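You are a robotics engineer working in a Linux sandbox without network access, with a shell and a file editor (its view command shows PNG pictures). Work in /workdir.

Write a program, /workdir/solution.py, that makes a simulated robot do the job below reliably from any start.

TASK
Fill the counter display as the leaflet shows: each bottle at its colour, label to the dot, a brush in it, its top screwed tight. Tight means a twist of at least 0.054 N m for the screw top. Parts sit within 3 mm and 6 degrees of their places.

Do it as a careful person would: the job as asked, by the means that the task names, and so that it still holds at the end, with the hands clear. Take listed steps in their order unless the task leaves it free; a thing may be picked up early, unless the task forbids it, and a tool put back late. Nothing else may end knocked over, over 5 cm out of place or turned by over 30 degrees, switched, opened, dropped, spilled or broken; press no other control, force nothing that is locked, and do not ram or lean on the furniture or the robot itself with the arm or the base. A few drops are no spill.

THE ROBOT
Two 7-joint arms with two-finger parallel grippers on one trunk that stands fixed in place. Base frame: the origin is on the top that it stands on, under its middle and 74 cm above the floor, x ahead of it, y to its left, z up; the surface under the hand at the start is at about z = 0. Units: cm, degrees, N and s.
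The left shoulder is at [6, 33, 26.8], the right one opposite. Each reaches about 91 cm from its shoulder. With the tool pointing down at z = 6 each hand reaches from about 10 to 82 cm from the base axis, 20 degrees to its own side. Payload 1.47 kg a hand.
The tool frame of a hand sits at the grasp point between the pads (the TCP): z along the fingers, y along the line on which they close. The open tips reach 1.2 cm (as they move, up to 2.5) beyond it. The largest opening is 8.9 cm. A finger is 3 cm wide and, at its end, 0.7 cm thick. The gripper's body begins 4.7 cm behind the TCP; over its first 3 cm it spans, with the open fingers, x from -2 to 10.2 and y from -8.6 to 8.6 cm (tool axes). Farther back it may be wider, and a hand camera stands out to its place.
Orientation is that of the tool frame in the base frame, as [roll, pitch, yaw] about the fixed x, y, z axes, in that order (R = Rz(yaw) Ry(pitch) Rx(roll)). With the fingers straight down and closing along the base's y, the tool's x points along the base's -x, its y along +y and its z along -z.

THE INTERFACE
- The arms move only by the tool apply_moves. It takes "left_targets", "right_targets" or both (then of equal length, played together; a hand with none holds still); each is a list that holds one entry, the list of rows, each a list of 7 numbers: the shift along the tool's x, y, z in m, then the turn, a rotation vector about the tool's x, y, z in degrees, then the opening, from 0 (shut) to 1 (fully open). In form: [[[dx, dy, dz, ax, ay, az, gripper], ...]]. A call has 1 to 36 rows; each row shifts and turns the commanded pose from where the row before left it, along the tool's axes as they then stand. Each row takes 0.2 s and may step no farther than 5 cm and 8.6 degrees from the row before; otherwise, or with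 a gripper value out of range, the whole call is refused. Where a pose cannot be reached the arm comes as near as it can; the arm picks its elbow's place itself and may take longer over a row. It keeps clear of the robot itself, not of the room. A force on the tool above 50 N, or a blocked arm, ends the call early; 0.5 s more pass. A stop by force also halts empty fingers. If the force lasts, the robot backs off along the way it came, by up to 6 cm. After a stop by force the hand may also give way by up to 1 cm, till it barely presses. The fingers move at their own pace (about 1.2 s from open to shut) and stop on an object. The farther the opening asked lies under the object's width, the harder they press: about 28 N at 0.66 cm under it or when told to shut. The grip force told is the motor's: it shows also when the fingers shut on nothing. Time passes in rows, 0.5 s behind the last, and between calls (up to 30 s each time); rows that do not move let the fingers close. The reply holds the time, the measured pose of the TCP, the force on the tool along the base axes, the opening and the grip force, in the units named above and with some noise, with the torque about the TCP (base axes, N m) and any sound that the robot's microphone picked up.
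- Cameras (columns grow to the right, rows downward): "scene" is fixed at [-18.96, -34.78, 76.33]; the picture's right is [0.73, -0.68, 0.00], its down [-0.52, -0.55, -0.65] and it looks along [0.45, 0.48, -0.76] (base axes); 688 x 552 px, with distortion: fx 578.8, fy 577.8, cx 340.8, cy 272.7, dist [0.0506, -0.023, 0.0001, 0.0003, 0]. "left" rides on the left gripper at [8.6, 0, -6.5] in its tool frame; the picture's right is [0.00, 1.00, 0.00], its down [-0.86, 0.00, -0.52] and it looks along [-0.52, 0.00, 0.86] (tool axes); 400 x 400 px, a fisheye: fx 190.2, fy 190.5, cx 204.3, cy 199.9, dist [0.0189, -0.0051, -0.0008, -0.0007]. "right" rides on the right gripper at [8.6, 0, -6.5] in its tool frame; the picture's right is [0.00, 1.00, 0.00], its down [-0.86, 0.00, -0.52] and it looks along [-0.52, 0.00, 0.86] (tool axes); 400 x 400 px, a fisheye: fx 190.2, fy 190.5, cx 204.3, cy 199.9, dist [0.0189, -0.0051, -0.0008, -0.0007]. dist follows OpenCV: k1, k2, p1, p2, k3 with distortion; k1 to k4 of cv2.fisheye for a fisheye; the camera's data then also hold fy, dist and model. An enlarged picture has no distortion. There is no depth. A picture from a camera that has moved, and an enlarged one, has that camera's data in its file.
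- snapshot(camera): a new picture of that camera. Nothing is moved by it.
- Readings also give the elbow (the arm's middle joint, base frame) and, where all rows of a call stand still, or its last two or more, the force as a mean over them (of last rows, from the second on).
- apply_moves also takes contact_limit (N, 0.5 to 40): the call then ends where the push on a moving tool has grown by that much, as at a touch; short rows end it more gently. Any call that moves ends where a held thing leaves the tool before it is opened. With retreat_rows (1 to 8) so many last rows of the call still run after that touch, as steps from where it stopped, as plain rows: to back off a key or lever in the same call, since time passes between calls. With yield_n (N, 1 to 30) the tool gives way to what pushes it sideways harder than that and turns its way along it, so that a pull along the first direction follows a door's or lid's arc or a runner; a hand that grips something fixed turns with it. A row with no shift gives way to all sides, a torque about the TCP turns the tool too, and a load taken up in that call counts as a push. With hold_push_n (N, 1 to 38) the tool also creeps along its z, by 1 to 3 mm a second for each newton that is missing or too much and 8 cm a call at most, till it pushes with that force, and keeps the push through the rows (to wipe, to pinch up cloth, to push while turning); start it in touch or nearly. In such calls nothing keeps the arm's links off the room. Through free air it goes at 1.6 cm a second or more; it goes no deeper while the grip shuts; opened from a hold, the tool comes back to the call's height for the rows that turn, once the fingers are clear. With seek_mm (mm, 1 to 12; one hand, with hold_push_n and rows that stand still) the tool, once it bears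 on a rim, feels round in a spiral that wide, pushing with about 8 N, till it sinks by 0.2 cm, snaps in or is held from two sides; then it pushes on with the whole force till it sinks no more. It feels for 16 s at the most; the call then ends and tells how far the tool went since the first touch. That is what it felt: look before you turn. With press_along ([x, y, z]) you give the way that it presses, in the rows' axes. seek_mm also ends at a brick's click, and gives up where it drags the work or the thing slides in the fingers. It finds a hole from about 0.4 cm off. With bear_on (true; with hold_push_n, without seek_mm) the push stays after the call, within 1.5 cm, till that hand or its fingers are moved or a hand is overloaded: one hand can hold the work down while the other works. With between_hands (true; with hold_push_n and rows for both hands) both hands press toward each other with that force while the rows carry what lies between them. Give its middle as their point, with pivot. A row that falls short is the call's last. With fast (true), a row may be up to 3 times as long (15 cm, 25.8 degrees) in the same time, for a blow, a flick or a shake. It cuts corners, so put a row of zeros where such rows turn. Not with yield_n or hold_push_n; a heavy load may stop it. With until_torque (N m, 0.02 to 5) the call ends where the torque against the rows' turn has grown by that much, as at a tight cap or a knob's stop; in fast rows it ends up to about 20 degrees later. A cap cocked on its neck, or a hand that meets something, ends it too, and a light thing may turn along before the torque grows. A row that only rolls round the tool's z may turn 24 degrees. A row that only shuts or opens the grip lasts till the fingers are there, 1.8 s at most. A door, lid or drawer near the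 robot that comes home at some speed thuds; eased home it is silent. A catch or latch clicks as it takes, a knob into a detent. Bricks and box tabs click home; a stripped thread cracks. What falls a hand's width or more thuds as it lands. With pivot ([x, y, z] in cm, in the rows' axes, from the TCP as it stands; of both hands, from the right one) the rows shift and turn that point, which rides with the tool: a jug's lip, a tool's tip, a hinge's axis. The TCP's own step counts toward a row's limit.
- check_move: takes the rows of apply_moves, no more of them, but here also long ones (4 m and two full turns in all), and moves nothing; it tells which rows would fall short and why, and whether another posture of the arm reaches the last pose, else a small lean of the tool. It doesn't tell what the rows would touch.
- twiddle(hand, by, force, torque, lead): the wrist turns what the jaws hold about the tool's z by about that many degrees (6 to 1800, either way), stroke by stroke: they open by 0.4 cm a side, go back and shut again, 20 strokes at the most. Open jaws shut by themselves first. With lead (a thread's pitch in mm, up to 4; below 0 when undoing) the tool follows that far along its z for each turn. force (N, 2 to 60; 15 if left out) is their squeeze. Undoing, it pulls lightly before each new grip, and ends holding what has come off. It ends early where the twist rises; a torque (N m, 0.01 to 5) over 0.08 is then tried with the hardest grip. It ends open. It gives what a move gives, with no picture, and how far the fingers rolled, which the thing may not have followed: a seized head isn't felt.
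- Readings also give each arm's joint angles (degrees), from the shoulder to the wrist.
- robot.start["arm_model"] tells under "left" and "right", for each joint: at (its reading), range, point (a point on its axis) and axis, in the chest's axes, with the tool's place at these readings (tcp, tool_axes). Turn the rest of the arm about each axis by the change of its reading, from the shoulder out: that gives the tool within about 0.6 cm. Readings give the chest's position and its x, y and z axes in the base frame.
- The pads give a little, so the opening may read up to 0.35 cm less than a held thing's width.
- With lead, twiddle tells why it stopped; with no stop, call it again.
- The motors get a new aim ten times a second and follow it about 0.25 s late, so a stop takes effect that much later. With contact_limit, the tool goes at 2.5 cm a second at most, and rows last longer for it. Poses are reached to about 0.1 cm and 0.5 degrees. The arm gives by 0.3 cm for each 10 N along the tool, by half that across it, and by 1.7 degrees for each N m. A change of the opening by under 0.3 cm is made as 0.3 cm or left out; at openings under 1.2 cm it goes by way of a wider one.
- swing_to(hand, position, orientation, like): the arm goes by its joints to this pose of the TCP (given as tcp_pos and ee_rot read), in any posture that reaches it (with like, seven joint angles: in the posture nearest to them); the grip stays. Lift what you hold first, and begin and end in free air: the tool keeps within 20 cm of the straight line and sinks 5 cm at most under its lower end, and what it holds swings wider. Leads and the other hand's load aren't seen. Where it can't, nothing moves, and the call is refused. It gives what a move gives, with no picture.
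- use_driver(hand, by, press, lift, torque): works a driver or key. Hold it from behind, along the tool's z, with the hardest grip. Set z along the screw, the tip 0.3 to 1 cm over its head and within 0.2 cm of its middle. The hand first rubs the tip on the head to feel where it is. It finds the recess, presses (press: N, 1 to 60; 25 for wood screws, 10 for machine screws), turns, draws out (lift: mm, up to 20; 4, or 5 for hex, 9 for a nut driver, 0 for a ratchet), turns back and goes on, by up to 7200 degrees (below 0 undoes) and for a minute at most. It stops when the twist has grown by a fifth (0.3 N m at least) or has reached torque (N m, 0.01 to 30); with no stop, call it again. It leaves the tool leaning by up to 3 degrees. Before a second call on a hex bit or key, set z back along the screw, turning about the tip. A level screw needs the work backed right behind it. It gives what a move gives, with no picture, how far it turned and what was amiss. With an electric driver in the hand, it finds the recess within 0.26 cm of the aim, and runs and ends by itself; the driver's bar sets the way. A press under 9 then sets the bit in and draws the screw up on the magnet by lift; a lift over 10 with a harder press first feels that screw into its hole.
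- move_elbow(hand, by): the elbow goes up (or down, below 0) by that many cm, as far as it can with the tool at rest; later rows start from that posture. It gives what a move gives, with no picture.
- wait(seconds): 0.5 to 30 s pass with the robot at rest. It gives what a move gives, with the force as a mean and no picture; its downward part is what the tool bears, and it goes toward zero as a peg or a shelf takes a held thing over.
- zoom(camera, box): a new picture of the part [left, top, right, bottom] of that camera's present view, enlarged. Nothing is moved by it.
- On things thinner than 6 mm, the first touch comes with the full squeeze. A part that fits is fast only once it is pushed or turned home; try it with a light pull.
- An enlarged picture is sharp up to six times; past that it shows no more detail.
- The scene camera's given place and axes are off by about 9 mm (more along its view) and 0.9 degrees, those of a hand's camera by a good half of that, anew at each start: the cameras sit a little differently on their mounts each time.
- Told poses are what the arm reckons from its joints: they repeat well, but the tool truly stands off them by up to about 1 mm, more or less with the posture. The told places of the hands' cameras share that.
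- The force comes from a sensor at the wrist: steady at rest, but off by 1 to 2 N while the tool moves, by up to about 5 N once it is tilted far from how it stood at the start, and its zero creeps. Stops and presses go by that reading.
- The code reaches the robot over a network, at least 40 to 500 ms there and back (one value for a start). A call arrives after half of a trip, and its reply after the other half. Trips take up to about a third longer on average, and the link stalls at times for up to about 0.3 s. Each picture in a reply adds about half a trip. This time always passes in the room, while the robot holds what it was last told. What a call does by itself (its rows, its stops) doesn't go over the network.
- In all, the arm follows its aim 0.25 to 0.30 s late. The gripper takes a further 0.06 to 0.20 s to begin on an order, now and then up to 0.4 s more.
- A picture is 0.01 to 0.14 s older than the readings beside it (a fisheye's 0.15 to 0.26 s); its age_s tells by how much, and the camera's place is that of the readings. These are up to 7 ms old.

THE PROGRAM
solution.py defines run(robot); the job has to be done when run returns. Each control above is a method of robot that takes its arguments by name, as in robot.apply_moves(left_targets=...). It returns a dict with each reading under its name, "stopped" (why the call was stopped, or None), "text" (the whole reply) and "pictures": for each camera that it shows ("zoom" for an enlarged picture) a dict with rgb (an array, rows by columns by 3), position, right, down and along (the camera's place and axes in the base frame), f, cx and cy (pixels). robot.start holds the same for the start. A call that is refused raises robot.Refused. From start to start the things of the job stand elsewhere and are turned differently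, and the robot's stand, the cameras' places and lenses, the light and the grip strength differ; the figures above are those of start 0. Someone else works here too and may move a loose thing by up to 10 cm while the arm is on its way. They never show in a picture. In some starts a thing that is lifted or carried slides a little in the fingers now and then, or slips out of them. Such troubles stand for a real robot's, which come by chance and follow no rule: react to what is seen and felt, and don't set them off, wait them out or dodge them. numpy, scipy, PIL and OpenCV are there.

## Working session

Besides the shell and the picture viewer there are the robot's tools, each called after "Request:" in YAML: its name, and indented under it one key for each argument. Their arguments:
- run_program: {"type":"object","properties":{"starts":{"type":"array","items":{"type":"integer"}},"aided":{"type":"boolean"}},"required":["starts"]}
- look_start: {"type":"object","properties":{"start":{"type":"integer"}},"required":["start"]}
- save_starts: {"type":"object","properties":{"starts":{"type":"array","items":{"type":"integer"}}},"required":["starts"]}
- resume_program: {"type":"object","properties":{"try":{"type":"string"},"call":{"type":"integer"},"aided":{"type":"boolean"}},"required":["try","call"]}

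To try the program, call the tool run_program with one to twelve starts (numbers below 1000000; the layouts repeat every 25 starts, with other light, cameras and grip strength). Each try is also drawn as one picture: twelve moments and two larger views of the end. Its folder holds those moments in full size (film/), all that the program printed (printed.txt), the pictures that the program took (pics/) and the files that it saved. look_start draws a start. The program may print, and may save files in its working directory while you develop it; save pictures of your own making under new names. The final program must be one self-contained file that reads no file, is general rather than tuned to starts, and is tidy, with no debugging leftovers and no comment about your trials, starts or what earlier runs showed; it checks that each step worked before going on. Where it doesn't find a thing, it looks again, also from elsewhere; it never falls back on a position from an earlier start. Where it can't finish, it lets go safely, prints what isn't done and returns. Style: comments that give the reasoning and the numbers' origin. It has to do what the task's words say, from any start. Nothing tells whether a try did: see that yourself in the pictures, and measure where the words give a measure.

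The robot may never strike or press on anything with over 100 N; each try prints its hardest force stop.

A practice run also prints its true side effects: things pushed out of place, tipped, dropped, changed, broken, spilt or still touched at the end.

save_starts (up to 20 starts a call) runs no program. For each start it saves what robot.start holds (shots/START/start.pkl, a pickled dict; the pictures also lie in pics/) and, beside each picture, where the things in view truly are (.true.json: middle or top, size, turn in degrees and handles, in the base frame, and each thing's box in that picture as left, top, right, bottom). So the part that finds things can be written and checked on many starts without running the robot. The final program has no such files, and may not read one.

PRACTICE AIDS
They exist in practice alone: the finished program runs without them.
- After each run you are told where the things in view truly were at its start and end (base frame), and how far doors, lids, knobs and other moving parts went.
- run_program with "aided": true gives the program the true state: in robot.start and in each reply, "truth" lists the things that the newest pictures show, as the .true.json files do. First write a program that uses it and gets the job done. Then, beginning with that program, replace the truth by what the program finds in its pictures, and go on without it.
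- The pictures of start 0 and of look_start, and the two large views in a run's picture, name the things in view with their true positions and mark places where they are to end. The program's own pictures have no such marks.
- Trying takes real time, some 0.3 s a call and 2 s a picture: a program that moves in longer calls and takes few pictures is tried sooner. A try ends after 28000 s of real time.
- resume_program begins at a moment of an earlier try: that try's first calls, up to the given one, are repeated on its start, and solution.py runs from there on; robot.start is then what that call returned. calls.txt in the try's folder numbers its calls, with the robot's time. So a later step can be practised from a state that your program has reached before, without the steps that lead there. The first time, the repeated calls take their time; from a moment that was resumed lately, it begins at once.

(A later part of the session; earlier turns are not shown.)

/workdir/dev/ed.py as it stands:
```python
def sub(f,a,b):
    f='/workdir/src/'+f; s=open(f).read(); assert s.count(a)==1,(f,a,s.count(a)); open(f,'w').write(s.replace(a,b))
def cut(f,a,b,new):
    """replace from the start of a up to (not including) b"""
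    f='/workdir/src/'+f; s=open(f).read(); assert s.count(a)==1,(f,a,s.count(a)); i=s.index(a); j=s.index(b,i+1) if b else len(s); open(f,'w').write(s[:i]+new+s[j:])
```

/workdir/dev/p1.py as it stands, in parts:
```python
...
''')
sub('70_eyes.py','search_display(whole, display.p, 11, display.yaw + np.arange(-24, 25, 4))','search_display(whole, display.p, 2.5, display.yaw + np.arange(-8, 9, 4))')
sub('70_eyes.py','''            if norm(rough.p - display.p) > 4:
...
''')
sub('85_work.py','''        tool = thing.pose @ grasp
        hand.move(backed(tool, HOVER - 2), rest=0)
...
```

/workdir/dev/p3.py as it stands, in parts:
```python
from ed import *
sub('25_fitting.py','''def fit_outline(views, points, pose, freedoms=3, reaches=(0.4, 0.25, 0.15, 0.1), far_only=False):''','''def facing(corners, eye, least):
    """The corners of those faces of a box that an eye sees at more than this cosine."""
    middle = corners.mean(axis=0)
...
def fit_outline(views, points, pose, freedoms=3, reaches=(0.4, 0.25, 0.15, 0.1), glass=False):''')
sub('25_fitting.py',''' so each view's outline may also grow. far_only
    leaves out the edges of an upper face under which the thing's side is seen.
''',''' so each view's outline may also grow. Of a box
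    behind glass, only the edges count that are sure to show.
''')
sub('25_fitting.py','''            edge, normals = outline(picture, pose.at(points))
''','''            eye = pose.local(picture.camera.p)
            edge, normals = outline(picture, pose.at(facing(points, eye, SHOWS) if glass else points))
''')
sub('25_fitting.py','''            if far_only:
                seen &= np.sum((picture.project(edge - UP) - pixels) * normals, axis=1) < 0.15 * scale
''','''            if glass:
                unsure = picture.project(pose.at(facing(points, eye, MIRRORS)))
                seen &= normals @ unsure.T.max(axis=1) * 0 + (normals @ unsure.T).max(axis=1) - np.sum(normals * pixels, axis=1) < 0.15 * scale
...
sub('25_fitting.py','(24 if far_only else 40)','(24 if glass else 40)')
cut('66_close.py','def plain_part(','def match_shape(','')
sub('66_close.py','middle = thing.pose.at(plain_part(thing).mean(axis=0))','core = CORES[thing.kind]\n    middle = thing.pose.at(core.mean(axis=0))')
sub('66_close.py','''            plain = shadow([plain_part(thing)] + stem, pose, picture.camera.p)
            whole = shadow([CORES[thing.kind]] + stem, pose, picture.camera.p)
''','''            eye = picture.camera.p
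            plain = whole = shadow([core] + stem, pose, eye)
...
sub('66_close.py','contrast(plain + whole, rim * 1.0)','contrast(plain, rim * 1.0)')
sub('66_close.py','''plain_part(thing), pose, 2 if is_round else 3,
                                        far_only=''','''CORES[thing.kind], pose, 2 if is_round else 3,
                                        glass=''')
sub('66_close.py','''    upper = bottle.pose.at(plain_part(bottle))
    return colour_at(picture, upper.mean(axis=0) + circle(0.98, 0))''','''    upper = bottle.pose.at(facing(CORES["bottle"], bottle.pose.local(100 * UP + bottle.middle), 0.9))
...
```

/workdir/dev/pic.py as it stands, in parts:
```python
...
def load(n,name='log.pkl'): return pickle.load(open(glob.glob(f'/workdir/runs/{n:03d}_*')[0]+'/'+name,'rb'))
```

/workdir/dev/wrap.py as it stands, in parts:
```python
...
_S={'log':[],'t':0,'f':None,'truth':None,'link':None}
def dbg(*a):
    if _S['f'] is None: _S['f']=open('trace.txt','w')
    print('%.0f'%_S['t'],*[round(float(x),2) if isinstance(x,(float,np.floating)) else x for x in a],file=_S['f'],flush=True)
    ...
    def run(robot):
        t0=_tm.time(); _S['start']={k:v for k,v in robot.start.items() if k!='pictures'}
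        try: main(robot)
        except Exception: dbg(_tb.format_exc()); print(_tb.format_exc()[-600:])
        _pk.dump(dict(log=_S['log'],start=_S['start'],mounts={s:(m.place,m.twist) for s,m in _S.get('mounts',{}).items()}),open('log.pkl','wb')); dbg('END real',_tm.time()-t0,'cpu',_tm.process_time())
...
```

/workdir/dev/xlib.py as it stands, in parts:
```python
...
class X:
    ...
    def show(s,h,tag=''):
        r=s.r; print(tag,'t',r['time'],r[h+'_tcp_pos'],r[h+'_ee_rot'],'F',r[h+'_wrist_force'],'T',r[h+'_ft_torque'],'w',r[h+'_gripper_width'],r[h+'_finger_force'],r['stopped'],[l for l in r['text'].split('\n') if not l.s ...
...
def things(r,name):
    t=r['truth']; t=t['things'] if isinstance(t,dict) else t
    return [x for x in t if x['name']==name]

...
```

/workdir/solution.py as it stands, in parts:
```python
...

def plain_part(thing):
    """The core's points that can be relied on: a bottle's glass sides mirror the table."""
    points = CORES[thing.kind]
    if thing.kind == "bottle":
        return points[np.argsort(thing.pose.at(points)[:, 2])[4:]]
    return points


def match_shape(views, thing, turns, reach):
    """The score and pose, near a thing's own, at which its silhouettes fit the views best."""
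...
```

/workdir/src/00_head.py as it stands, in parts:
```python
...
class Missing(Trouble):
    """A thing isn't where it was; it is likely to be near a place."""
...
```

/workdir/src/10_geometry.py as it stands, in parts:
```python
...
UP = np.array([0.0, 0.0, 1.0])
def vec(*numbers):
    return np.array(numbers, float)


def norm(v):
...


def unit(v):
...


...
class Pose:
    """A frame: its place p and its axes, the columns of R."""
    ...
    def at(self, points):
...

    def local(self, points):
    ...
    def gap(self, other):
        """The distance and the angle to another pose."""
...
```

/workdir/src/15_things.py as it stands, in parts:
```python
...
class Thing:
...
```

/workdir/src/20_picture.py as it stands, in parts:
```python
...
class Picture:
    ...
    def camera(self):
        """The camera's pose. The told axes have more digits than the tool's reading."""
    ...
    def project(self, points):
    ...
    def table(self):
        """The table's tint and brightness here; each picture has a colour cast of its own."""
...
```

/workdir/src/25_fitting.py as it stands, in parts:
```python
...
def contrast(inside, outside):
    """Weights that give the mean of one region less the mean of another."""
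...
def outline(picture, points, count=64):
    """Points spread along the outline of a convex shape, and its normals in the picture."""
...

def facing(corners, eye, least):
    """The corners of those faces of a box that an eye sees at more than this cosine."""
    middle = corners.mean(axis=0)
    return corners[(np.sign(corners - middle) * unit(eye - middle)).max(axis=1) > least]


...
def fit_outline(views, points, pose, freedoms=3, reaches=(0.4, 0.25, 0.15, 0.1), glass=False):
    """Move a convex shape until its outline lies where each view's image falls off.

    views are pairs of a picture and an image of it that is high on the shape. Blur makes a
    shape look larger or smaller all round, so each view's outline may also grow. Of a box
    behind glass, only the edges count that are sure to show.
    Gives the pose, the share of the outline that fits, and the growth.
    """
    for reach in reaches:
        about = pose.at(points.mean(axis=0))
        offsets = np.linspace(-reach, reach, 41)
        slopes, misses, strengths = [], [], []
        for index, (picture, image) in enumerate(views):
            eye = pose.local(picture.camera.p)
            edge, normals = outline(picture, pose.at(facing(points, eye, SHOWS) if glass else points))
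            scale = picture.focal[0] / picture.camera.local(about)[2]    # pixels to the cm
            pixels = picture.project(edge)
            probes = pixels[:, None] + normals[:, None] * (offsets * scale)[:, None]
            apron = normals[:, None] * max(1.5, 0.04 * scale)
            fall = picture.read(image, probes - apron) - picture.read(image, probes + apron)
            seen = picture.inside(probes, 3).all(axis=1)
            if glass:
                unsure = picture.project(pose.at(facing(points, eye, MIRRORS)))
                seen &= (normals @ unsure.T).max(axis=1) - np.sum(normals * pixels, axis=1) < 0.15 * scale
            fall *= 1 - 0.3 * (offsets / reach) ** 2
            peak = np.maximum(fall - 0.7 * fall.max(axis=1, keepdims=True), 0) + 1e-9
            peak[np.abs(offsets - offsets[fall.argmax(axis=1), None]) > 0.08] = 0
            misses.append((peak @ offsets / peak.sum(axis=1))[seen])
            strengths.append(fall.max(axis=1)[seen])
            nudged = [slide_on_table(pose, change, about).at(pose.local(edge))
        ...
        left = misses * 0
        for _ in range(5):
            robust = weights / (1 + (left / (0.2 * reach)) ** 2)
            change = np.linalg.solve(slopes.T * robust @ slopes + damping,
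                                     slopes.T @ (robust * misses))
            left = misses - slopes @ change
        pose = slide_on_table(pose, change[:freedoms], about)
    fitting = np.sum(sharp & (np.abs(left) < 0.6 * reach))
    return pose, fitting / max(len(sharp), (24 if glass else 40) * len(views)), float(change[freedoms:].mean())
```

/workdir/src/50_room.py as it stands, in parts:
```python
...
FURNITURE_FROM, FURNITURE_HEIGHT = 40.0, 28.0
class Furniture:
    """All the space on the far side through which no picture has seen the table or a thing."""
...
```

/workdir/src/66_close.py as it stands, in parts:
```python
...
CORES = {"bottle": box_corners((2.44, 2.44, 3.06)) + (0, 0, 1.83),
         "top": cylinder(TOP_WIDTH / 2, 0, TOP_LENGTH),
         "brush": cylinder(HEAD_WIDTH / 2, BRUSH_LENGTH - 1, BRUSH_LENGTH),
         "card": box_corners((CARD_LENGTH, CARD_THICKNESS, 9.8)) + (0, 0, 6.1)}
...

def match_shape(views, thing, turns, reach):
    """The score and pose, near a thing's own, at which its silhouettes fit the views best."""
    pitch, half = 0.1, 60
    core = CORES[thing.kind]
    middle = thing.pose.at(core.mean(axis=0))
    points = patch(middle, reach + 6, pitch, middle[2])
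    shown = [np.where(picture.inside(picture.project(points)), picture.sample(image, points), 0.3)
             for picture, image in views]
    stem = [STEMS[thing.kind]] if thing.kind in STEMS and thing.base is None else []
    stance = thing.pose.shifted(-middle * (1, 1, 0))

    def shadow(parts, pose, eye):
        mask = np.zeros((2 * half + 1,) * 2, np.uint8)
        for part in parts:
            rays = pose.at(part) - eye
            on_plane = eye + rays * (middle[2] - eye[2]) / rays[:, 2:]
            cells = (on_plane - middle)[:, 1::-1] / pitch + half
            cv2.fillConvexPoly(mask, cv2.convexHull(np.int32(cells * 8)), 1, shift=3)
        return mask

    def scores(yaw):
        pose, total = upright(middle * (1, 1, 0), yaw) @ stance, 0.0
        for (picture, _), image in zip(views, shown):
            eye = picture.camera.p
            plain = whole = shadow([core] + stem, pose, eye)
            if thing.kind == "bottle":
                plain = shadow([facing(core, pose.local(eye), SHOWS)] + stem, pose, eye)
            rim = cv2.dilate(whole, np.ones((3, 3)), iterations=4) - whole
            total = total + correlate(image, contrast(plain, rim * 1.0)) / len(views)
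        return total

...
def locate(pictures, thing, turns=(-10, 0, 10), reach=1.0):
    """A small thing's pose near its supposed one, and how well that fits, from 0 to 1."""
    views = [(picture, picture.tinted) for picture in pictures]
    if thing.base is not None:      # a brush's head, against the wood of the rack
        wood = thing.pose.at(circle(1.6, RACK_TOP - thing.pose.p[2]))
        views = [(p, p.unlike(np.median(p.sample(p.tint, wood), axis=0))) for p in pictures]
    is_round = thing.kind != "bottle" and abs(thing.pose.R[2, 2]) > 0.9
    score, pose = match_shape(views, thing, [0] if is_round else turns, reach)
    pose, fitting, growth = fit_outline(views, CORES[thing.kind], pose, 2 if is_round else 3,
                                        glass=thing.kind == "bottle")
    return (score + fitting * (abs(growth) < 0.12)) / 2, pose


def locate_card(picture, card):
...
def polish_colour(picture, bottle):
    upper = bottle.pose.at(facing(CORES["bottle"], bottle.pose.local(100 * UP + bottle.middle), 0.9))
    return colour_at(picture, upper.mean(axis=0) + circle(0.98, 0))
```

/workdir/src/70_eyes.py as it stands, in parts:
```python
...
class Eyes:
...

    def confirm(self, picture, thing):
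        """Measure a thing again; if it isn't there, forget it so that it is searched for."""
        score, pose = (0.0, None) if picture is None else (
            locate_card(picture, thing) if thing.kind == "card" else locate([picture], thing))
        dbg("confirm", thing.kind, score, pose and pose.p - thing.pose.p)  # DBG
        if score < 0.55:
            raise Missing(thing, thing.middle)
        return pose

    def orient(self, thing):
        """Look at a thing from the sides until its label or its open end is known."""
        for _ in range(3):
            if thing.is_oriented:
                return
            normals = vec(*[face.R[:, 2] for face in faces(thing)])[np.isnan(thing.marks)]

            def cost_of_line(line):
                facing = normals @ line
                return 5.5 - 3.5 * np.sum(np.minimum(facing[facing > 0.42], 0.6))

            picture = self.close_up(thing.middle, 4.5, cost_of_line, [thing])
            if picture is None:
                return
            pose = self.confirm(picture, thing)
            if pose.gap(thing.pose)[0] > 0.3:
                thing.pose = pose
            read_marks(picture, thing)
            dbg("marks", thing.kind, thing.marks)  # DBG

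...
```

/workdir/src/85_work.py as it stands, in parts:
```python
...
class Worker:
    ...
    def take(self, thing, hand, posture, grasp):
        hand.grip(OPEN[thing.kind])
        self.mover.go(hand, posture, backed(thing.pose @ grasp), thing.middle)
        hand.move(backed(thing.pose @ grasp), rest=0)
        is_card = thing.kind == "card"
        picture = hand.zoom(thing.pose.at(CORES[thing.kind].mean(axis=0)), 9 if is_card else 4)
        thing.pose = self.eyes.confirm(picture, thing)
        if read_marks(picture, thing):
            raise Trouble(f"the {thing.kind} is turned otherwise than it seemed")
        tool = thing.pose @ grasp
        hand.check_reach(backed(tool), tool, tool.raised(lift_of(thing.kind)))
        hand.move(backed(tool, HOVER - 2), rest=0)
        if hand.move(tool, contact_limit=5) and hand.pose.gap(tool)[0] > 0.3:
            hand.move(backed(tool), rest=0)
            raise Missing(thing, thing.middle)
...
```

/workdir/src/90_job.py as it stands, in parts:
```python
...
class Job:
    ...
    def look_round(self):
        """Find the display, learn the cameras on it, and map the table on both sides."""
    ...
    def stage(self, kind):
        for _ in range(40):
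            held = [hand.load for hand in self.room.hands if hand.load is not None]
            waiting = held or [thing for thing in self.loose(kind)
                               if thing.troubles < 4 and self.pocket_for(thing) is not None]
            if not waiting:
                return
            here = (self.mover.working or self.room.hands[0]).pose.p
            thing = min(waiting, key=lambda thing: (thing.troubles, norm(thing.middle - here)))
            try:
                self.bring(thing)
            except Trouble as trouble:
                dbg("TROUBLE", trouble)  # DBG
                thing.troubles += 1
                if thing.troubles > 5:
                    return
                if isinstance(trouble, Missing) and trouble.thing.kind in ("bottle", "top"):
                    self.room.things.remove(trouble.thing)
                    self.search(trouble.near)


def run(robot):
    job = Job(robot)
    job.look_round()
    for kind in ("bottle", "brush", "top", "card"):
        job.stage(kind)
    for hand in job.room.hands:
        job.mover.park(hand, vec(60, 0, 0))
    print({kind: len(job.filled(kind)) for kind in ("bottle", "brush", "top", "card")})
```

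View /workdir/view/a.png

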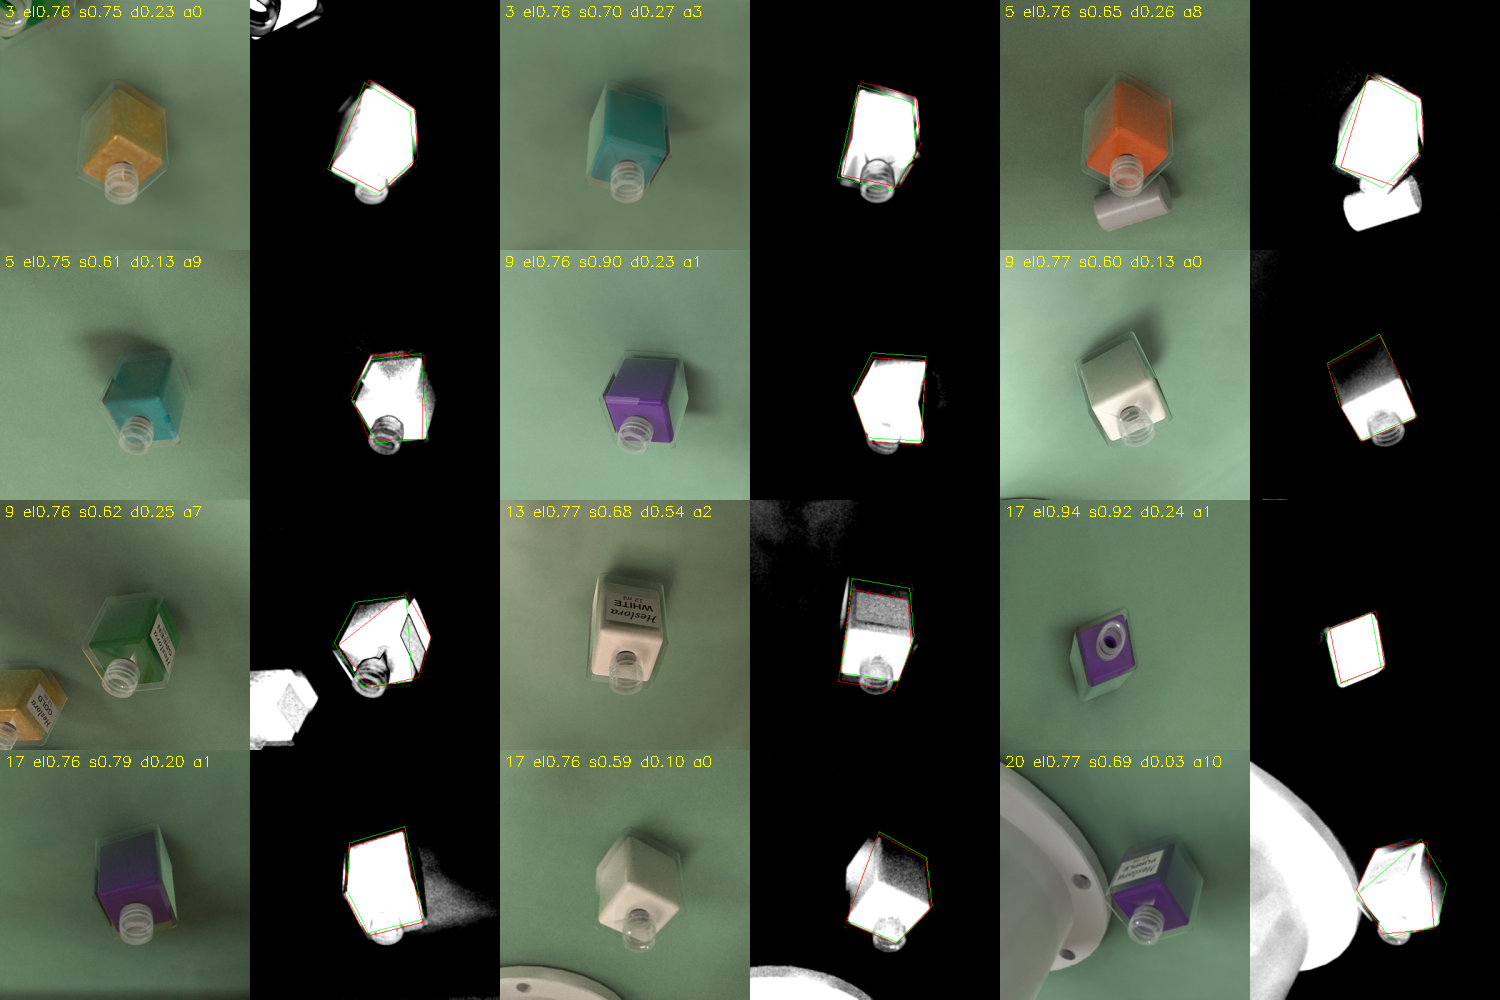

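```bash
cd /workdir/dev; cat > p4.py <<'E'
from ed import *
cut('25_fitting.py','def facing(','    """Move a convex','''def fit_outline(views, points, pose, freedoms=3, reaches=(0.4, 0.25, 0.15, 0.1), far_only=False):
''')
sub('25_fitting.py',''' so each view's outline may also grow. Of a box
    behind glass, only the edges count that are sure to show.
''',''' so each view's outline may also grow. far_only
    leaves out the edges of an upper face under which the thing's side is seen.
''')
cut('25_fitting.py','            eye = pose.local(','            scale =','''            edge, normals = outline(picture, pose.at(points))
''')
cut('25_fitting.py','            if glass:','            fall *=','''            if far_only:
                downward = picture.project(edge - UP) - pixels
                seen &= np.sum(downward * normals, axis=1) < 0.15 * scale
''')
sub('25_fitting.py','''    return pose, fitting / max(len(sharp), (24 if glass else 40) * len(views)), float(change[freedoms:].mean())''','''    expected = max(len(sharp), (24 if far_only else 40) * len(views))
    return pose, fitting / expected, float(change[freedoms:].mean())''')
sub('66_close.py','def match_shape(','''def plain_part(thing):
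    """The core's points that can be relied on: a bottle's glass sides mirror the table."""
    points = CORES[thing.kind]
    if thing.kind == "bottle":
        return points[np.argsort(thing.pose.at(points)[:, 2])[4:]]
    return points


def match_shape(''')
sub('66_close.py','core = CORES[thing.kind]\n    middle = thing.pose.at(core.mean(axis=0))','middle = thing.pose.at(plain_part(thing).mean(axis=0))')
cut('66_close.py','            eye = picture.camera.p\n','            rim =','''            plain = shadow([plain_part(thing)] + stem, pose, picture.camera.p)
            whole = shadow([CORES[thing.kind]] + stem, pose, picture.camera.p)
''')
sub('66_close.py','contrast(plain, rim * 1.0)','contrast(plain + whole, rim)')
sub('66_close.py','mask = np.zeros((2 * half + 1,) * 2, np.uint8)','mask = np.zeros((2 * half + 1,) * 2, np.float32)')
sub('66_close.py','''CORES[thing.kind], pose, 2 if is_round else 3,
                                        glass=''','''plain_part(thing), pose, 2 if is_round else 3,
                                        far_only=''')
sub('66_close.py','''bottle.pose.at(facing(CORES["bottle"], bottle.pose.local(100 * UP + bottle.middle), 0.9))''','bottle.pose.at(plain_part(bottle))')
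cut('70_eyes.py','    def confirm(','    def orient(','''    def confirm(self, picture, thing):
        """Measure a thing again where it is supposed to be."""
        if picture is None:
            raise Missing(thing, thing.middle)
        if thing.kind == "card":
            score, pose = locate_card(picture, thing)
        elif thing.base is not None:
            score, pose = locate([picture], thing)
        else:
            score, pose = locate([picture], thing, [0], 0.2)
        dbg("confirm", thing.kind, score, pose.p - thing.pose.p, pose.gap(thing.pose)[1], unit(picture.camera.p - thing.middle)[2])  # DBG
        if score < 0.55:
            raise Missing(thing, thing.middle)
        # Seen from lower down, a bottle's neck hides the edge that tells how far off it is.
        if thing.kind != "bottle" or unit(picture.camera.p - thing.middle)[2] > 0.85:
            thing.pose = pose

''')
sub('70_eyes.py','''            pose = self.confirm(picture, thing)
            if pose.gap(thing.pose)[0] > 0.3:
                thing.pose = pose
''','''            self.confirm(picture, copy.copy(thing))
''')
sub('85_work.py','thing.pose = self.eyes.confirm(picture, thing)','self.eyes.confirm(picture, thing)')
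sub('90_job.py','thing.pose = self.eyes.confirm(picture, thing)','self.eyes.confirm(picture, thing)')
E
python3 p4.py; cd ..; git init -q . 2>/dev/null; printf 'runs\npics\nshots\nview\nstart0\n__pycache__\n' > .gitignore; git add src dev; git -c user.name=a -c user.email=a@b commit -qm a; 
cat >> dev/wrap.py <<'E'
def _state(job):
    def P(p): return p and (p.p,p.R)
    T=job.room.things
    return dict(things=[dict(kind=t.kind,pose=P(t.pose),base=T.index(t.base) if t.base in T else None,home=t.home,marks=t.marks,colour=t.colour) for t in T],
      hands=[dict(side=h.side,load=T.index(h.load) if h.load in T else None,hold=P(h.hold),asked=h.asked,failed=list(h.failed_postures),mount=(h.mount.place,h.mount.twist)) for h in job.room.hands],
      readings={k:v for k,v in job.link.readings.items() if k not in('pictures','truth')},sides=job.room.sides,field=job.room.furniture and job.room.furniture.field.astype(np.float16),working=job.mover.working and job.mover.working.side,dots=job.eyes.dot_colours)
def dump(job,name):
    _S['k']=_S.get('k',0)+1
    if _S['k']<12: _pk.dump(_state(job),open('state_%s_%d.pkl'%(name,_S['t']),'wb'))
def truth_of(kind,near):
    N={'bottle':'square bottle','brush':'bottle brush insert','top':'screw top','card':'header card','display':'counter display'}
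    T=[t for t in _S['truth'] or [] if t['name']==N[kind]]
    t=min(T,key=lambda t:norm(vec(*t['centre'])-near),default=None)
    return t and (vec(*t['centre'])-near,t['yaw'],t['tilt'])
E
cat >> dev/env.py <<'E'
def dump(*a): pass
def truth_of(*a): pass
def load_state(run,name):
    d=run.d if hasattr(run,'d') else run; S=pickle.load(open(sorted(glob.glob(f'{d}/state_{name}*.pkl'))[0],'rb')); st=pickle.load(open(d+'/log.pkl','rb'))['start']
    class R: start=dict(st,**S['readings'],pictures={'left':None,'right':None}); Refused=KeyError
    job=Job(R); room=job.room
    for t in S['things']:
        th=Thing(t['kind'],Pose(*t['pose'])); th.home,th.marks,th.colour=t['home'],t['marks'],t['colour']; room.things.append(th)
    for t,th in zip(S['things'],room.things): th.base=None if t['base'] is None else room.things[t['base']]
    for h,H in zip(S['hands'],room.hands):
        H.load=None if h['load'] is None else room.things[h['load']]; H.hold=h['hold'] and Pose(*h['hold']); H.asked=h['asked']; H.failed_postures=h['failed']; H.mount.place,H.mount.twist=h['mount']
        if H.side==S['working']: job.mover.working=H
    room.sides=S['sides']; job.eyes.dot_colours=S['dots']
    if S['field'] is not None: room.furniture=Furniture.__new__(Furniture); room.furniture.corner=vec(FURNITURE_FROM - 12, -110, 0.5); room.furniture.field=S['field'].astype(float)
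    return job
E
cd dev; python3 - <<'E'
from ed import *
sub('90_job.py','''                dbg("TROUBLE", trouble)  # DBG
''','''                dbg("TROUBLE", trouble); dump(self, "trouble")  # DBG
''')
sub('90_job.py','''    job.look_round()
''','''    job.look_round()
    dump(job, "seen")  # DBG
''')
E
cd ..; python3 dev/build.py dev
```

```text
2204 linesbash: git: command not found
bash: git: command not found
```

Request:
run_program:
  starts: [0,3,9,14]
  aided: true

```text
start 0: the program ran to its end; ended at 2632 s after 1874 calls; force stops 0; side effects: bt cap is still touched; picture: runs/022_start0/film.png
truly, at the start (base frame, cm): counter display middle [27.2, 20.8, 1.1], turned -135.0 degrees; square bottle middle [25.1, 67.2, 2.5], turned -108.0 degrees; bottle brush insert middle [19.5, -2.2, 3.4], turned -57.0 degrees; square bottle middle [0.6, -14.2, 2.5], turned -24.0 degrees; bottle brush insert middle [21.4, -5.2, 3.4], turned -57.0 degrees; square bottle middle [38.0, 52.0, 2.5], turned -110.0 degrees; bottle brush insert middle [23.3, -8.1, 3.4], turned -57.0 degrees; square bottle middle [11.8, 56.5, 2.5], turned -119.0 degrees; bottle brush insert middle [22.9, -0.1, 3.4], turned -57.0 degrees; square bottle middle [43.8, 57.1, 2.5], turned 94.0 degrees; bottle brush insert middle [24.8, -3.0, 3.4], turned -57.0 degrees; square bottle middle [17.6, -14.8, 2.5], turned -111.0 degrees; bottle brush insert middle [26.6, -6.0, 3.4], turned -57.0 degrees; header card middle [37.8, -7.2, 6.1], turned -87.0 degrees; screw top middle [13.1, 43.3, 1.7], turned -76.0 degrees; screw top middle [21.1, 50.8, 1.0], turned 136.0 degrees
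truly, at the end (base frame, cm): counter display middle [27.2, 20.8, 1.1], turned -135.0 degrees; square bottle middle [25.1, 67.2, 2.5], turned -108.0 degrees; bottle brush insert middle [25.6, 19.1, 4.5], turned -17.0 degrees; square bottle middle [32.6, 26.1, 3.7], turned -135.0 degrees; bottle brush insert middle [18.4, 12.1, 4.5], turned -45.0 degrees; square bottle middle [29.0, 22.6, 3.7], turned -135.0 degrees; bottle brush insert middle [23.3, -8.0, 3.4], turned -57.0 degrees; square bottle middle [25.5, 19.1, 3.7], turned -135.0 degrees; bottle brush insert middle [32.7, 26.1, 4.5], turned 134.0 degrees; square bottle middle [43.8, 57.1, 2.5], turned 94.0 degrees; bottle brush insert middle [29.0, 22.6, 4.5], turned 14.0 degrees; square bottle middle [18.3, 12.1, 3.7], turned -135.0 degrees; bottle brush insert middle [26.6, -5.9, 3.4], turned -57.0 degrees; header card middle [37.8, -7.2, 6.1], turned -87.0 degrees; screw top middle [13.1, 43.3, 1.7], turned -76.0 degrees; screw top middle [21.1, 50.8, 1.0], turned 136.0 degrees
Traceback (most recent call last):
  File "solution.py", line 2186, in run
    try: main(robot)
         ~~~~^^^^^^^
  File "solution.py", line 2148, in run
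    job.mover.park(hand, vec(60, 0, 0))
    ~~~~~~~~~~~~~~^^^^^^^^^^^^^^^^^^^^^
  File "solution.py", line 1123, in park
    self.travel(hand, posture)
    ~~~~~~~~~~~^^^^^^^^^^^^^^^
  File "solution.py", line 1102, in travel
    raise Trouble(f"there is no free way for the {hand.side} arm")
<run_path>.Trouble: there is no free way for the left arm

start 3: the program ran to its end; ended at 1024 s after 640 calls; force stops 0; side effects: bt cap is still touched; picture: runs/022_start3/film.png
truly, at the start (base frame, cm): counter display middle [23.5, -21.4, 1.1], turned 91.0 degrees; square bottle middle [6.8, 11.8, 2.5], turned -62.0 degrees; bottle brush insert middle [20.5, -41.5, 3.4], turned -90.0 degrees; square bottle middle [10.8, -45.5, 2.5], turned 82.0 degrees; bottle brush insert middle [20.5, -45.0, 3.4], turned -90.0 degrees; square bottle middle [38.3, -1.0, 2.5], turned 34.0 degrees; bottle brush insert middle [20.5, -48.5, 3.4], turned -90.0 degrees; square bottle middle [13.7, 15.0, 2.5], turned 54.0 degrees; bottle brush insert middle [24.5, -41.5, 3.4], turned -90.0 degrees; square bottle middle [27.5, 20.1, 2.5], turned 130.0 degrees; bottle brush insert middle [24.5, -45.0, 3.4], turned -90.0 degrees; square bottle middle [19.4, -62.5, 2.5], turned 165.0 degrees; bottle brush insert middle [24.5, -48.5, 3.4], turned -90.0 degrees; header card middle [36.0, -43.9, 6.1], turned -83.0 degrees; screw top middle [30.9, 4.0, 1.0], turned -94.0 degrees; screw top middle [10.5, -1.7, 1.7], turned -117.0 degrees
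truly, at the end (base frame, cm): counter display middle [23.5, -21.6, 1.1], turned 91.0 degrees; square bottle middle [19.1, 9.6, 109.3], turned -149.0 degrees; bottle brush insert middle [23.7, -29.1, 4.5], turned 31.0 degrees; square bottle middle [23.6, -29.1, 3.7], turned 91.0 degrees; bottle brush insert middle [23.5, -19.1, 4.5], turned 62.0 degrees; square bottle middle [23.6, -24.1, 3.7], turned 91.0 degrees; bottle brush insert middle [23.4, -14.0, 4.5], turned -28.0 degrees; square bottle middle [23.5, -19.1, 3.7], turned 91.0 degrees; bottle brush insert middle [18.6, 10.5, 108.5], turned -74.0 degrees; square bottle middle [23.4, -14.1, 3.7], turned 91.0 degrees; bottle brush insert middle [23.6, -24.1, 4.5], turned 62.0 degrees; square bottle middle [23.3, -9.1, 3.7], turned 91.0 degrees; bottle brush insert middle [23.4, -9.1, 4.5], turned -61.0 degrees; header card middle [36.0, -43.9, 6.1], turned -83.0 degrees; screw top middle [30.9, 4.0, 1.0], turned -94.0 degrees; screw top middle [10.5, -1.7, 1.7], turned -117.0 degrees
{'bottle': 6, 'brush': 6, 'top': 1, 'card': 0}

start 9: the program ran to its end; ended at 1246 s after 731 calls; force stops 0; side effects: none; picture: runs/022_start9/film.png
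truly, at the start (base frame, cm): counter display middle [26.6, 13.7, 1.1], turned -175.0 degrees; square bottle middle [9.0, 47.4, 2.5], turned -142.0 degrees; bottle brush insert middle [17.9, -3.4, 3.4], turned -98.0 degrees; square bottle middle [8.8, -16.9, 2.5], turned 126.0 degrees; bottle brush insert middle [17.4, -6.9, 3.4], turned -98.0 degrees; square bottle middle [26.7, 54.5, 2.5], turned 155.0 degrees; bottle brush insert middle [16.9, -10.4, 3.4], turned -98.0 degrees; square bottle middle [16.1, 43.0, 2.5], turned -147.0 degrees; bottle brush insert middle [21.9, -4.0, 3.4], turned -98.0 degrees; square bottle middle [37.5, 58.7, 2.5], turned -118.0 degrees; bottle brush insert middle [21.4, -7.5, 3.4], turned -98.0 degrees; square bottle middle [28.9, -23.4, 2.5], turned -4.0 degrees; bottle brush insert middle [20.9, -10.9, 3.4], turned -98.0 degrees; header card middle [37.7, -7.7, 6.1], turned -109.0 degrees; screw top middle [2.5, 21.8, 1.0], turned -158.0 degrees; screw top middle [34.9, 40.0, 1.0], turned -151.0 degrees
truly, at the end (base frame, cm): counter display middle [26.6, 13.7, 1.1], turned -175.0 degrees; square bottle middle [34.0, 14.3, 3.7], turned -88.0 degrees; bottle brush insert middle [19.1, 13.0, 4.5], turned -55.0 degrees; square bottle middle [29.1, 13.9, 3.7], turned -175.0 degrees; bottle brush insert middle [14.1, 12.6, 4.5], turned -84.0 degrees; square bottle middle [24.0, 13.5, 3.7], turned -176.0 degrees; bottle brush insert middle [29.1, 13.9, 4.5], turned -56.0 degrees; square bottle middle [19.1, 13.1, 3.7], turned -175.0 degrees; bottle brush insert middle [24.1, 13.4, 4.5], turned -55.0 degrees; square bottle middle [14.1, 12.6, 3.7], turned -176.0 degrees; bottle brush insert middle [20.8, -10.8, 3.4], turned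 -99.0 degrees; header card middle [27.0, 9.4, 6.3], turned -175.0 degrees; screw top middle [2.5, 21.8, 1.0], turned -158.0 degrees; screw top middle [34.9, 40.0, 1.0], turned -151.0 degrees; screw top middle [34.0, 14.3, 6.7], turned 108.0 degrees; screw top middle [30.5, 47.1, 1.0], turned -75.0 degrees
{'bottle': 5, 'brush': 5, 'top': 1, 'card': 1}

start 14: the program ran to its end; ended at 1065 s after 782 calls; force stops 0; side effects: bt header is still touched; picture: runs/022_start14/film.png
truly, at the start (base frame, cm): counter display middle [22.1, 13.4, 1.1], turned 9.0 degrees; square bottle middle [5.6, 62.4, 2.5], turned 84.0 degrees; bottle brush insert middle [22.6, 1.3, 3.4], turned -98.0 degrees; square bottle middle [12.3, -8.2, 2.5], turned -147.0 degrees; bottle brush insert middle [22.1, -2.1, 3.4], turned -98.0 degrees; square bottle middle [25.2, 55.0, 2.5], turned -147.0 degrees; bottle brush insert middle [21.6, -5.6, 3.4], turned -98.0 degrees; square bottle middle [9.4, 50.6, 2.5], turned 23.0 degrees; bottle brush insert middle [26.5, 0.8, 3.4], turned -98.0 degrees; square bottle middle [33.6, 60.5, 2.5], turned 178.0 degrees; bottle brush insert middle [26.0, -2.7, 3.4], turned -98.0 degrees; square bottle middle [25.1, -15.5, 2.5], turned -5.0 degrees; bottle brush insert middle [25.5, -6.2, 3.4], turned -98.0 degrees; header card middle [34.9, -9.4, 6.1], turned -104.0 degrees; screw top middle [31.9, 28.6, 1.0], turned 99.0 degrees; screw top middle [21.3, 41.3, 1.0], turned 96.0 degrees
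truly, at the end (base frame, cm): counter display middle [22.1, 13.5, 1.1], turned 9.0 degrees; square bottle middle [9.7, 11.5, 3.7], turned 9.0 degrees; bottle brush insert middle [14.7, 12.3, 4.5], turned -113.0 degrees; square bottle middle [14.7, 12.2, 3.7], turned 9.0 degrees; bottle brush insert middle [19.6, 13.1, 4.5], turned -111.0 degrees; square bottle middle [19.6, 13.1, 3.7], turned 9.0 degrees; bottle brush insert middle [29.5, 14.7, 4.5], turned -81.0 degrees; square bottle middle [24.6, 13.9, 3.7], turned 9.0 degrees; bottle brush insert middle [9.7, 11.4, 4.5], turned -112.0 degrees; square bottle middle [29.5, 14.7, 3.7], turned 9.0 degrees; bottle brush insert middle [24.6, 13.9, 4.5], turned -113.0 degrees; square bottle middle [34.4, 15.5, 3.7], turned 9.0 degrees; bottle brush insert middle [34.4, 15.5, 4.5], turned -81.0 degrees; header card middle [26.3, 15.4, 108.0], turned 139.0 degrees; screw top middle [31.9, 28.6, 1.0], turned 99.0 degrees; screw top middle [21.3, 41.3, 1.0], turned 96.0 degrees
{'bottle': 6, 'brush': 6, 'top': 0, 'card': 0}
```

```bash
cd /workdir; grep -v "recognise\|marks\|confirm" runs/022_start14/trace.txt | cut -c1-170 | awk 'NR>5' | head -120 | awk '{printf "%s\n",$0}' | sed 's/  */ /g' | grep -v "gripped\|INSERT" | head -90
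```

```text
234 TAKE bottle 3 [ 9.37 50.57 1.85] left 3.24 lean 0.03 [-20. -26. -45. 157. 154. -46. 70.]
247 TEXT check_move ['every row is in reach']
255 TROUBLE a bottle isn't where it was
275 spots [1. 0.84 0.8 0.77 0.73 0.68 0.66 0.66 0.64 0.63 0.62 0.6 0.59 0.58 0.58 0.56 0.53 0.52]
293 TAKE bottle 0 [ 5.65 62.38 1.85] left 2.69 lean 0.03 [-91. -24. 0. 161. 0. 43. -7.]
300 TEXT check_move ['every row is in reach']
315 TEXT check_move ['every row is in reach']
315 dots [0, 1] [0.09 0.04 0. ] 0.0
318 feel bottle 0.0 0.0 0.87 [ 0.03 0.02 -0.87] [-0.1 0.3 0.8]
321 feel bottle -0.09 0.0 0.91 [-0.06 0.04 -0.91] [-0.2 0.2 0.1]
323 feel bottle 0.09 0.0 0.9 [ 0.05 0.03 -0.9 ] [0.9 0. 0. ]
326 feel bottle 0.0 -0.09 0.0 [-0. 0.05 0. ] [-0.2 0.4 1.1]
345 TAKE bottle 1 [12.19 -8.24 1.85] left 3.64 lean 15.0 [ 67. -3. 6. 143. 24. 38. -94.]
351 TEXT check_move ['every row is in reach']
366 TEXT check_move ['every row is in reach']
366 dots [1, 2] [-0.02 0. 0. ] -0.02
370 feel bottle 0.0 0.0 0.1 [ 0.05 0.01 -0.09] [-0.6 0.9 0.7]
383 TAKE bottle 5 [ 25.13 -15.52 1.85] left 1.83 lean 0.03 [ 68. 18. 0. 114. -0. 48. -27.]
388 TEXT check_move ['every row is in reach']
400 TEXT check_move ['every row is in reach']
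400 dots [4, 5] [-0.01 -0.08 0. ] -0.01
404 feel bottle 0.0 0.0 0.04 [-0.01 -0.03 -0.04] [-0.5 -0.1 0.7]
414 TAKE bottle 2 [25.25 54.95 1.85] left 1.7 lean 0.03 [-49. -24. -0. 162. -0. 43. 74.]
419 TEXT check_move ['every row is in reach']
432 TEXT check_move ['every row is in reach']
432 dots [1, 2, 3, 4] [0.03 0.04 0. ] 0.0
436 feel bottle 0.0 0.0 0.84 [-0. -0.05 -0.84] [ 0.2 0.1 -0.1]
438 feel bottle -0.09 0.0 0.91 [-0. 0.01 -0.91] [0. 0.4 0.9]
441 feel bottle 0.09 0.0 0.01 [ 0.04 -0.02 -0.01] [0.2 0.8 1.3]
457 TAKE bottle 3 [ 3.82 51.24 1.85] left 3.57 lean 0.03 [-11. -48. -60. 160. 132. -60. -4.]
468 TEXT check_move ['every row is in reach']
480 REFUSED swing_to it found no way there; nothing moved [-33.25 -45.57 -26.07 158.28 80.9 -6.99 -4.51] [-21.9, -45.2, -42.9, 156.4, 108.7, -33.6, -6.4] [41.8, -25.0
480 REFUSED swing_to it found no way there; nothing moved [ -1.49 -40.75 -32.53 150.99 79.7 -4.58 -30.38] [-21.9, -45.2, -42.9, 156.4, 108.7, -33.6, -6.4] [41.8, -25.0
480 TROUBLE there is no free way for the left arm
487 REFUSED swing_to it found no way there; nothing moved [-17.55 -44.98 -1.28 153.37 48.91 24.45 -72.34] [-34.4, -44.0, -16.0, 162.4, 79.1, -21.2, -79.9] [41.9, -25.0
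487 REFUSED swing_to it found no way there; nothing moved [ -20.85 -46.01 -1.43 155.83 59.73 13.96 -102.69] [-34.4, -44.0, -16.0, 162.4, 79.1, -21.2, -79.9] [41.9
487 TROUBLE there is no free way for the left arm
496 TEXT check_move ['every row is in reach']
496 dots [2, 3] [-0.09 0. 0. ] 0.01
499 feel bottle 0.0 0.0 1.23 [ 0.03 -0.02 -1.23] [-0.7 0.2 1.5]
502 feel bottle -0.09 0.0 1.23 [-0.05 0.02 -1.23] [-1. 0.1 1.8]
504 feel bottle 0.09 0.0 1.23 [ 0.05 -0.06 -1.23] [-0.6 0.7 1.7]
506 feel bottle 0.0 -0.09 1.23 [-0.02 0.04 -1.23] [-0.5 0.4 0.9]
509 feel bottle 0.0 0.09 1.23 [ 0.02 -0.01 -1.23] [-0.7 0.6 1.4]
511 feel bottle -0.18 0.0 1.18 [-0.01 -0.06 -1.18] [-1.2 0.4 0.7]
514 feel bottle 0.18 0.0 1.22 [-0.04 0.03 -1.22] [-0.4 0.7 1.5]
516 feel bottle -0.09 -0.09 1.22 [ 0.04 -0.03 -1.22] [-0.3 0.2 1.5]
518 feel bottle -0.09 0.09 1.23 [ 0.07 0.03 -1.23] [-0.6 0.5 1.6]
521 feel bottle 0.09 -0.09 1.23 [-0.03 -0.01 -1.23] [-0.4 0.3 1.3]
523 feel bottle 0.09 0.09 1.23 [-0.01 -0.02 -1.23] [-0.5 0.8 1.2]
525 feel bottle -0.18 -0.09 1.18 [ 0.03 -0.01 -1.18] [-0.9 0.4 1.3]
528 feel bottle -0.18 0.09 1.16 [ 0.04 -0.01 -1.16] [-0.9 0.4 1.4]
530 feel bottle 0.18 -0.09 1.23 [-0.01 -0.04 -1.23] [-0.9 0.6 1.3]
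533 feel bottle 0.18 0.09 1.23 [-0.02 -0.03 -1.23] [-0.6 0.2 1.2]
535 feel bottle -0.27 0.0 1.14 [ 0.01 -0.02 -1.14] [ 0. 0.2 -0.3]
537 feel bottle 0.27 0.0 1.23 [ 0.02 -0.04 -1.23] [-0.9 0. 1.3]
540 feel bottle -0.27 -0.09 1.16 [ 0.02 0.01 -1.16] [-0.4 1. 0.8]
544 feel bottle -0.27 0.09 0.24 [ 0.01 -0.05 -0.24] [-1.2 -0.1 0.9]
563 TAKE bottle 4 [33.66 60.38 1.85] left 2.82 lean 15.0 [-54. -12. 2. 154. 25. 31. 105.]
569 TEXT check_move ['every row is in reach']
581 TEXT check_move ['every row is in reach']
581 dots [3, 4, 5] [0.11 0.04 0. ] -0.01
584 feel bottle 0.0 0.0 0.86 [-0.19 -0.02 -0.84] [0.7 0.4 2.2]
587 feel bottle -0.09 0.0 0.89 [-0.21 0.01 -0.87] [0.6 0.6 0.6]
590 feel bottle 0.09 0.0 0.98 [-0.26 0.03 -0.95] [0.1 0.9 1.4]
592 feel bottle 0.0 -0.09 0.91 [-0.26 -0.01 -0.87] [1.2 0. 0.6]
595 feel bottle 0.0 0.09 0.97 [-0.21 0.03 -0.95] [0.2 0.7 0.9]
597 feel bottle -0.18 0.0 0.9 [-0.2 0.05 -0.88] [-0.1 0.1 0.8]
600 feel bottle 0.18 0.0 0.96 [-0.29 -0.11 -0.92] [-0.1 0.9 1.2]
603 feel bottle -0.09 -0.09 -0.02 [-0.02 0.01 0.03] [0. 0.6 1.3]
606 TAKE brush 0 [26.77 0.92 5.5 ] left 2.66 lean 0.03 [ 57. -10. -0. 142. -0. 48. -11.]
619 TEXT check_move ['every row is in reach']
630 TEXT check_move ['every row is in reach']
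630 dots [0, 1] [-0.03 -0.03 0. ] 0.0
636 feel brush 0.0 0.0 -0.05 [ 0.04 -0.02 0.05] [0. 0.2 0.7]
639 TAKE brush 1 [22.81 1.47 5.5 ] left 2.47 lean 0.03 [ 62. -15. -0. 147. -0. 48. -6.]
652 TEXT check_move ['every row is in reach']
663 TEXT check_move ['every row is in reach']
663 dots [0, 1, 2] [-0. -0.02 0. ] 0.02
669 feel brush 0.0 0.0 -0.03 [ 0.09 -0.04 0.03] [0. 0. 0.5]
672 TAKE brush 2 [22.32 -1.99 5.5 ] left 2.35 lean 0.03 [ 65. -9. -0. 141. -0. 48. -3.]
685 TEXT check_move ['every row is in reach']
696 TEXT check_move ['every row is in reach']
696 dots [1, 2, 3] [-0.01 -0. 0. ] 0.0
701 feel brush 0.0 0.0 -0.02 [ 0.05 -0.01 0.02] [0.1 0.2 0.3]
705 TAKE brush 3 [26.28 -2.55 5.5 ] left 2.3 lean 0.03 [ 60. -5. 0. 137. 0. 48. -8.]
718 TEXT check_move ['every row is in reach']
730 TEXT check_move ['every row is in reach']
730 dots [2, 3, 4] [-0.01 -0.01 0. ] -0.01
735 feel brush 0.0 0.0 -0.01 [ 0.04 -0.04 0.01] [0.1 0.3 0.5]
```

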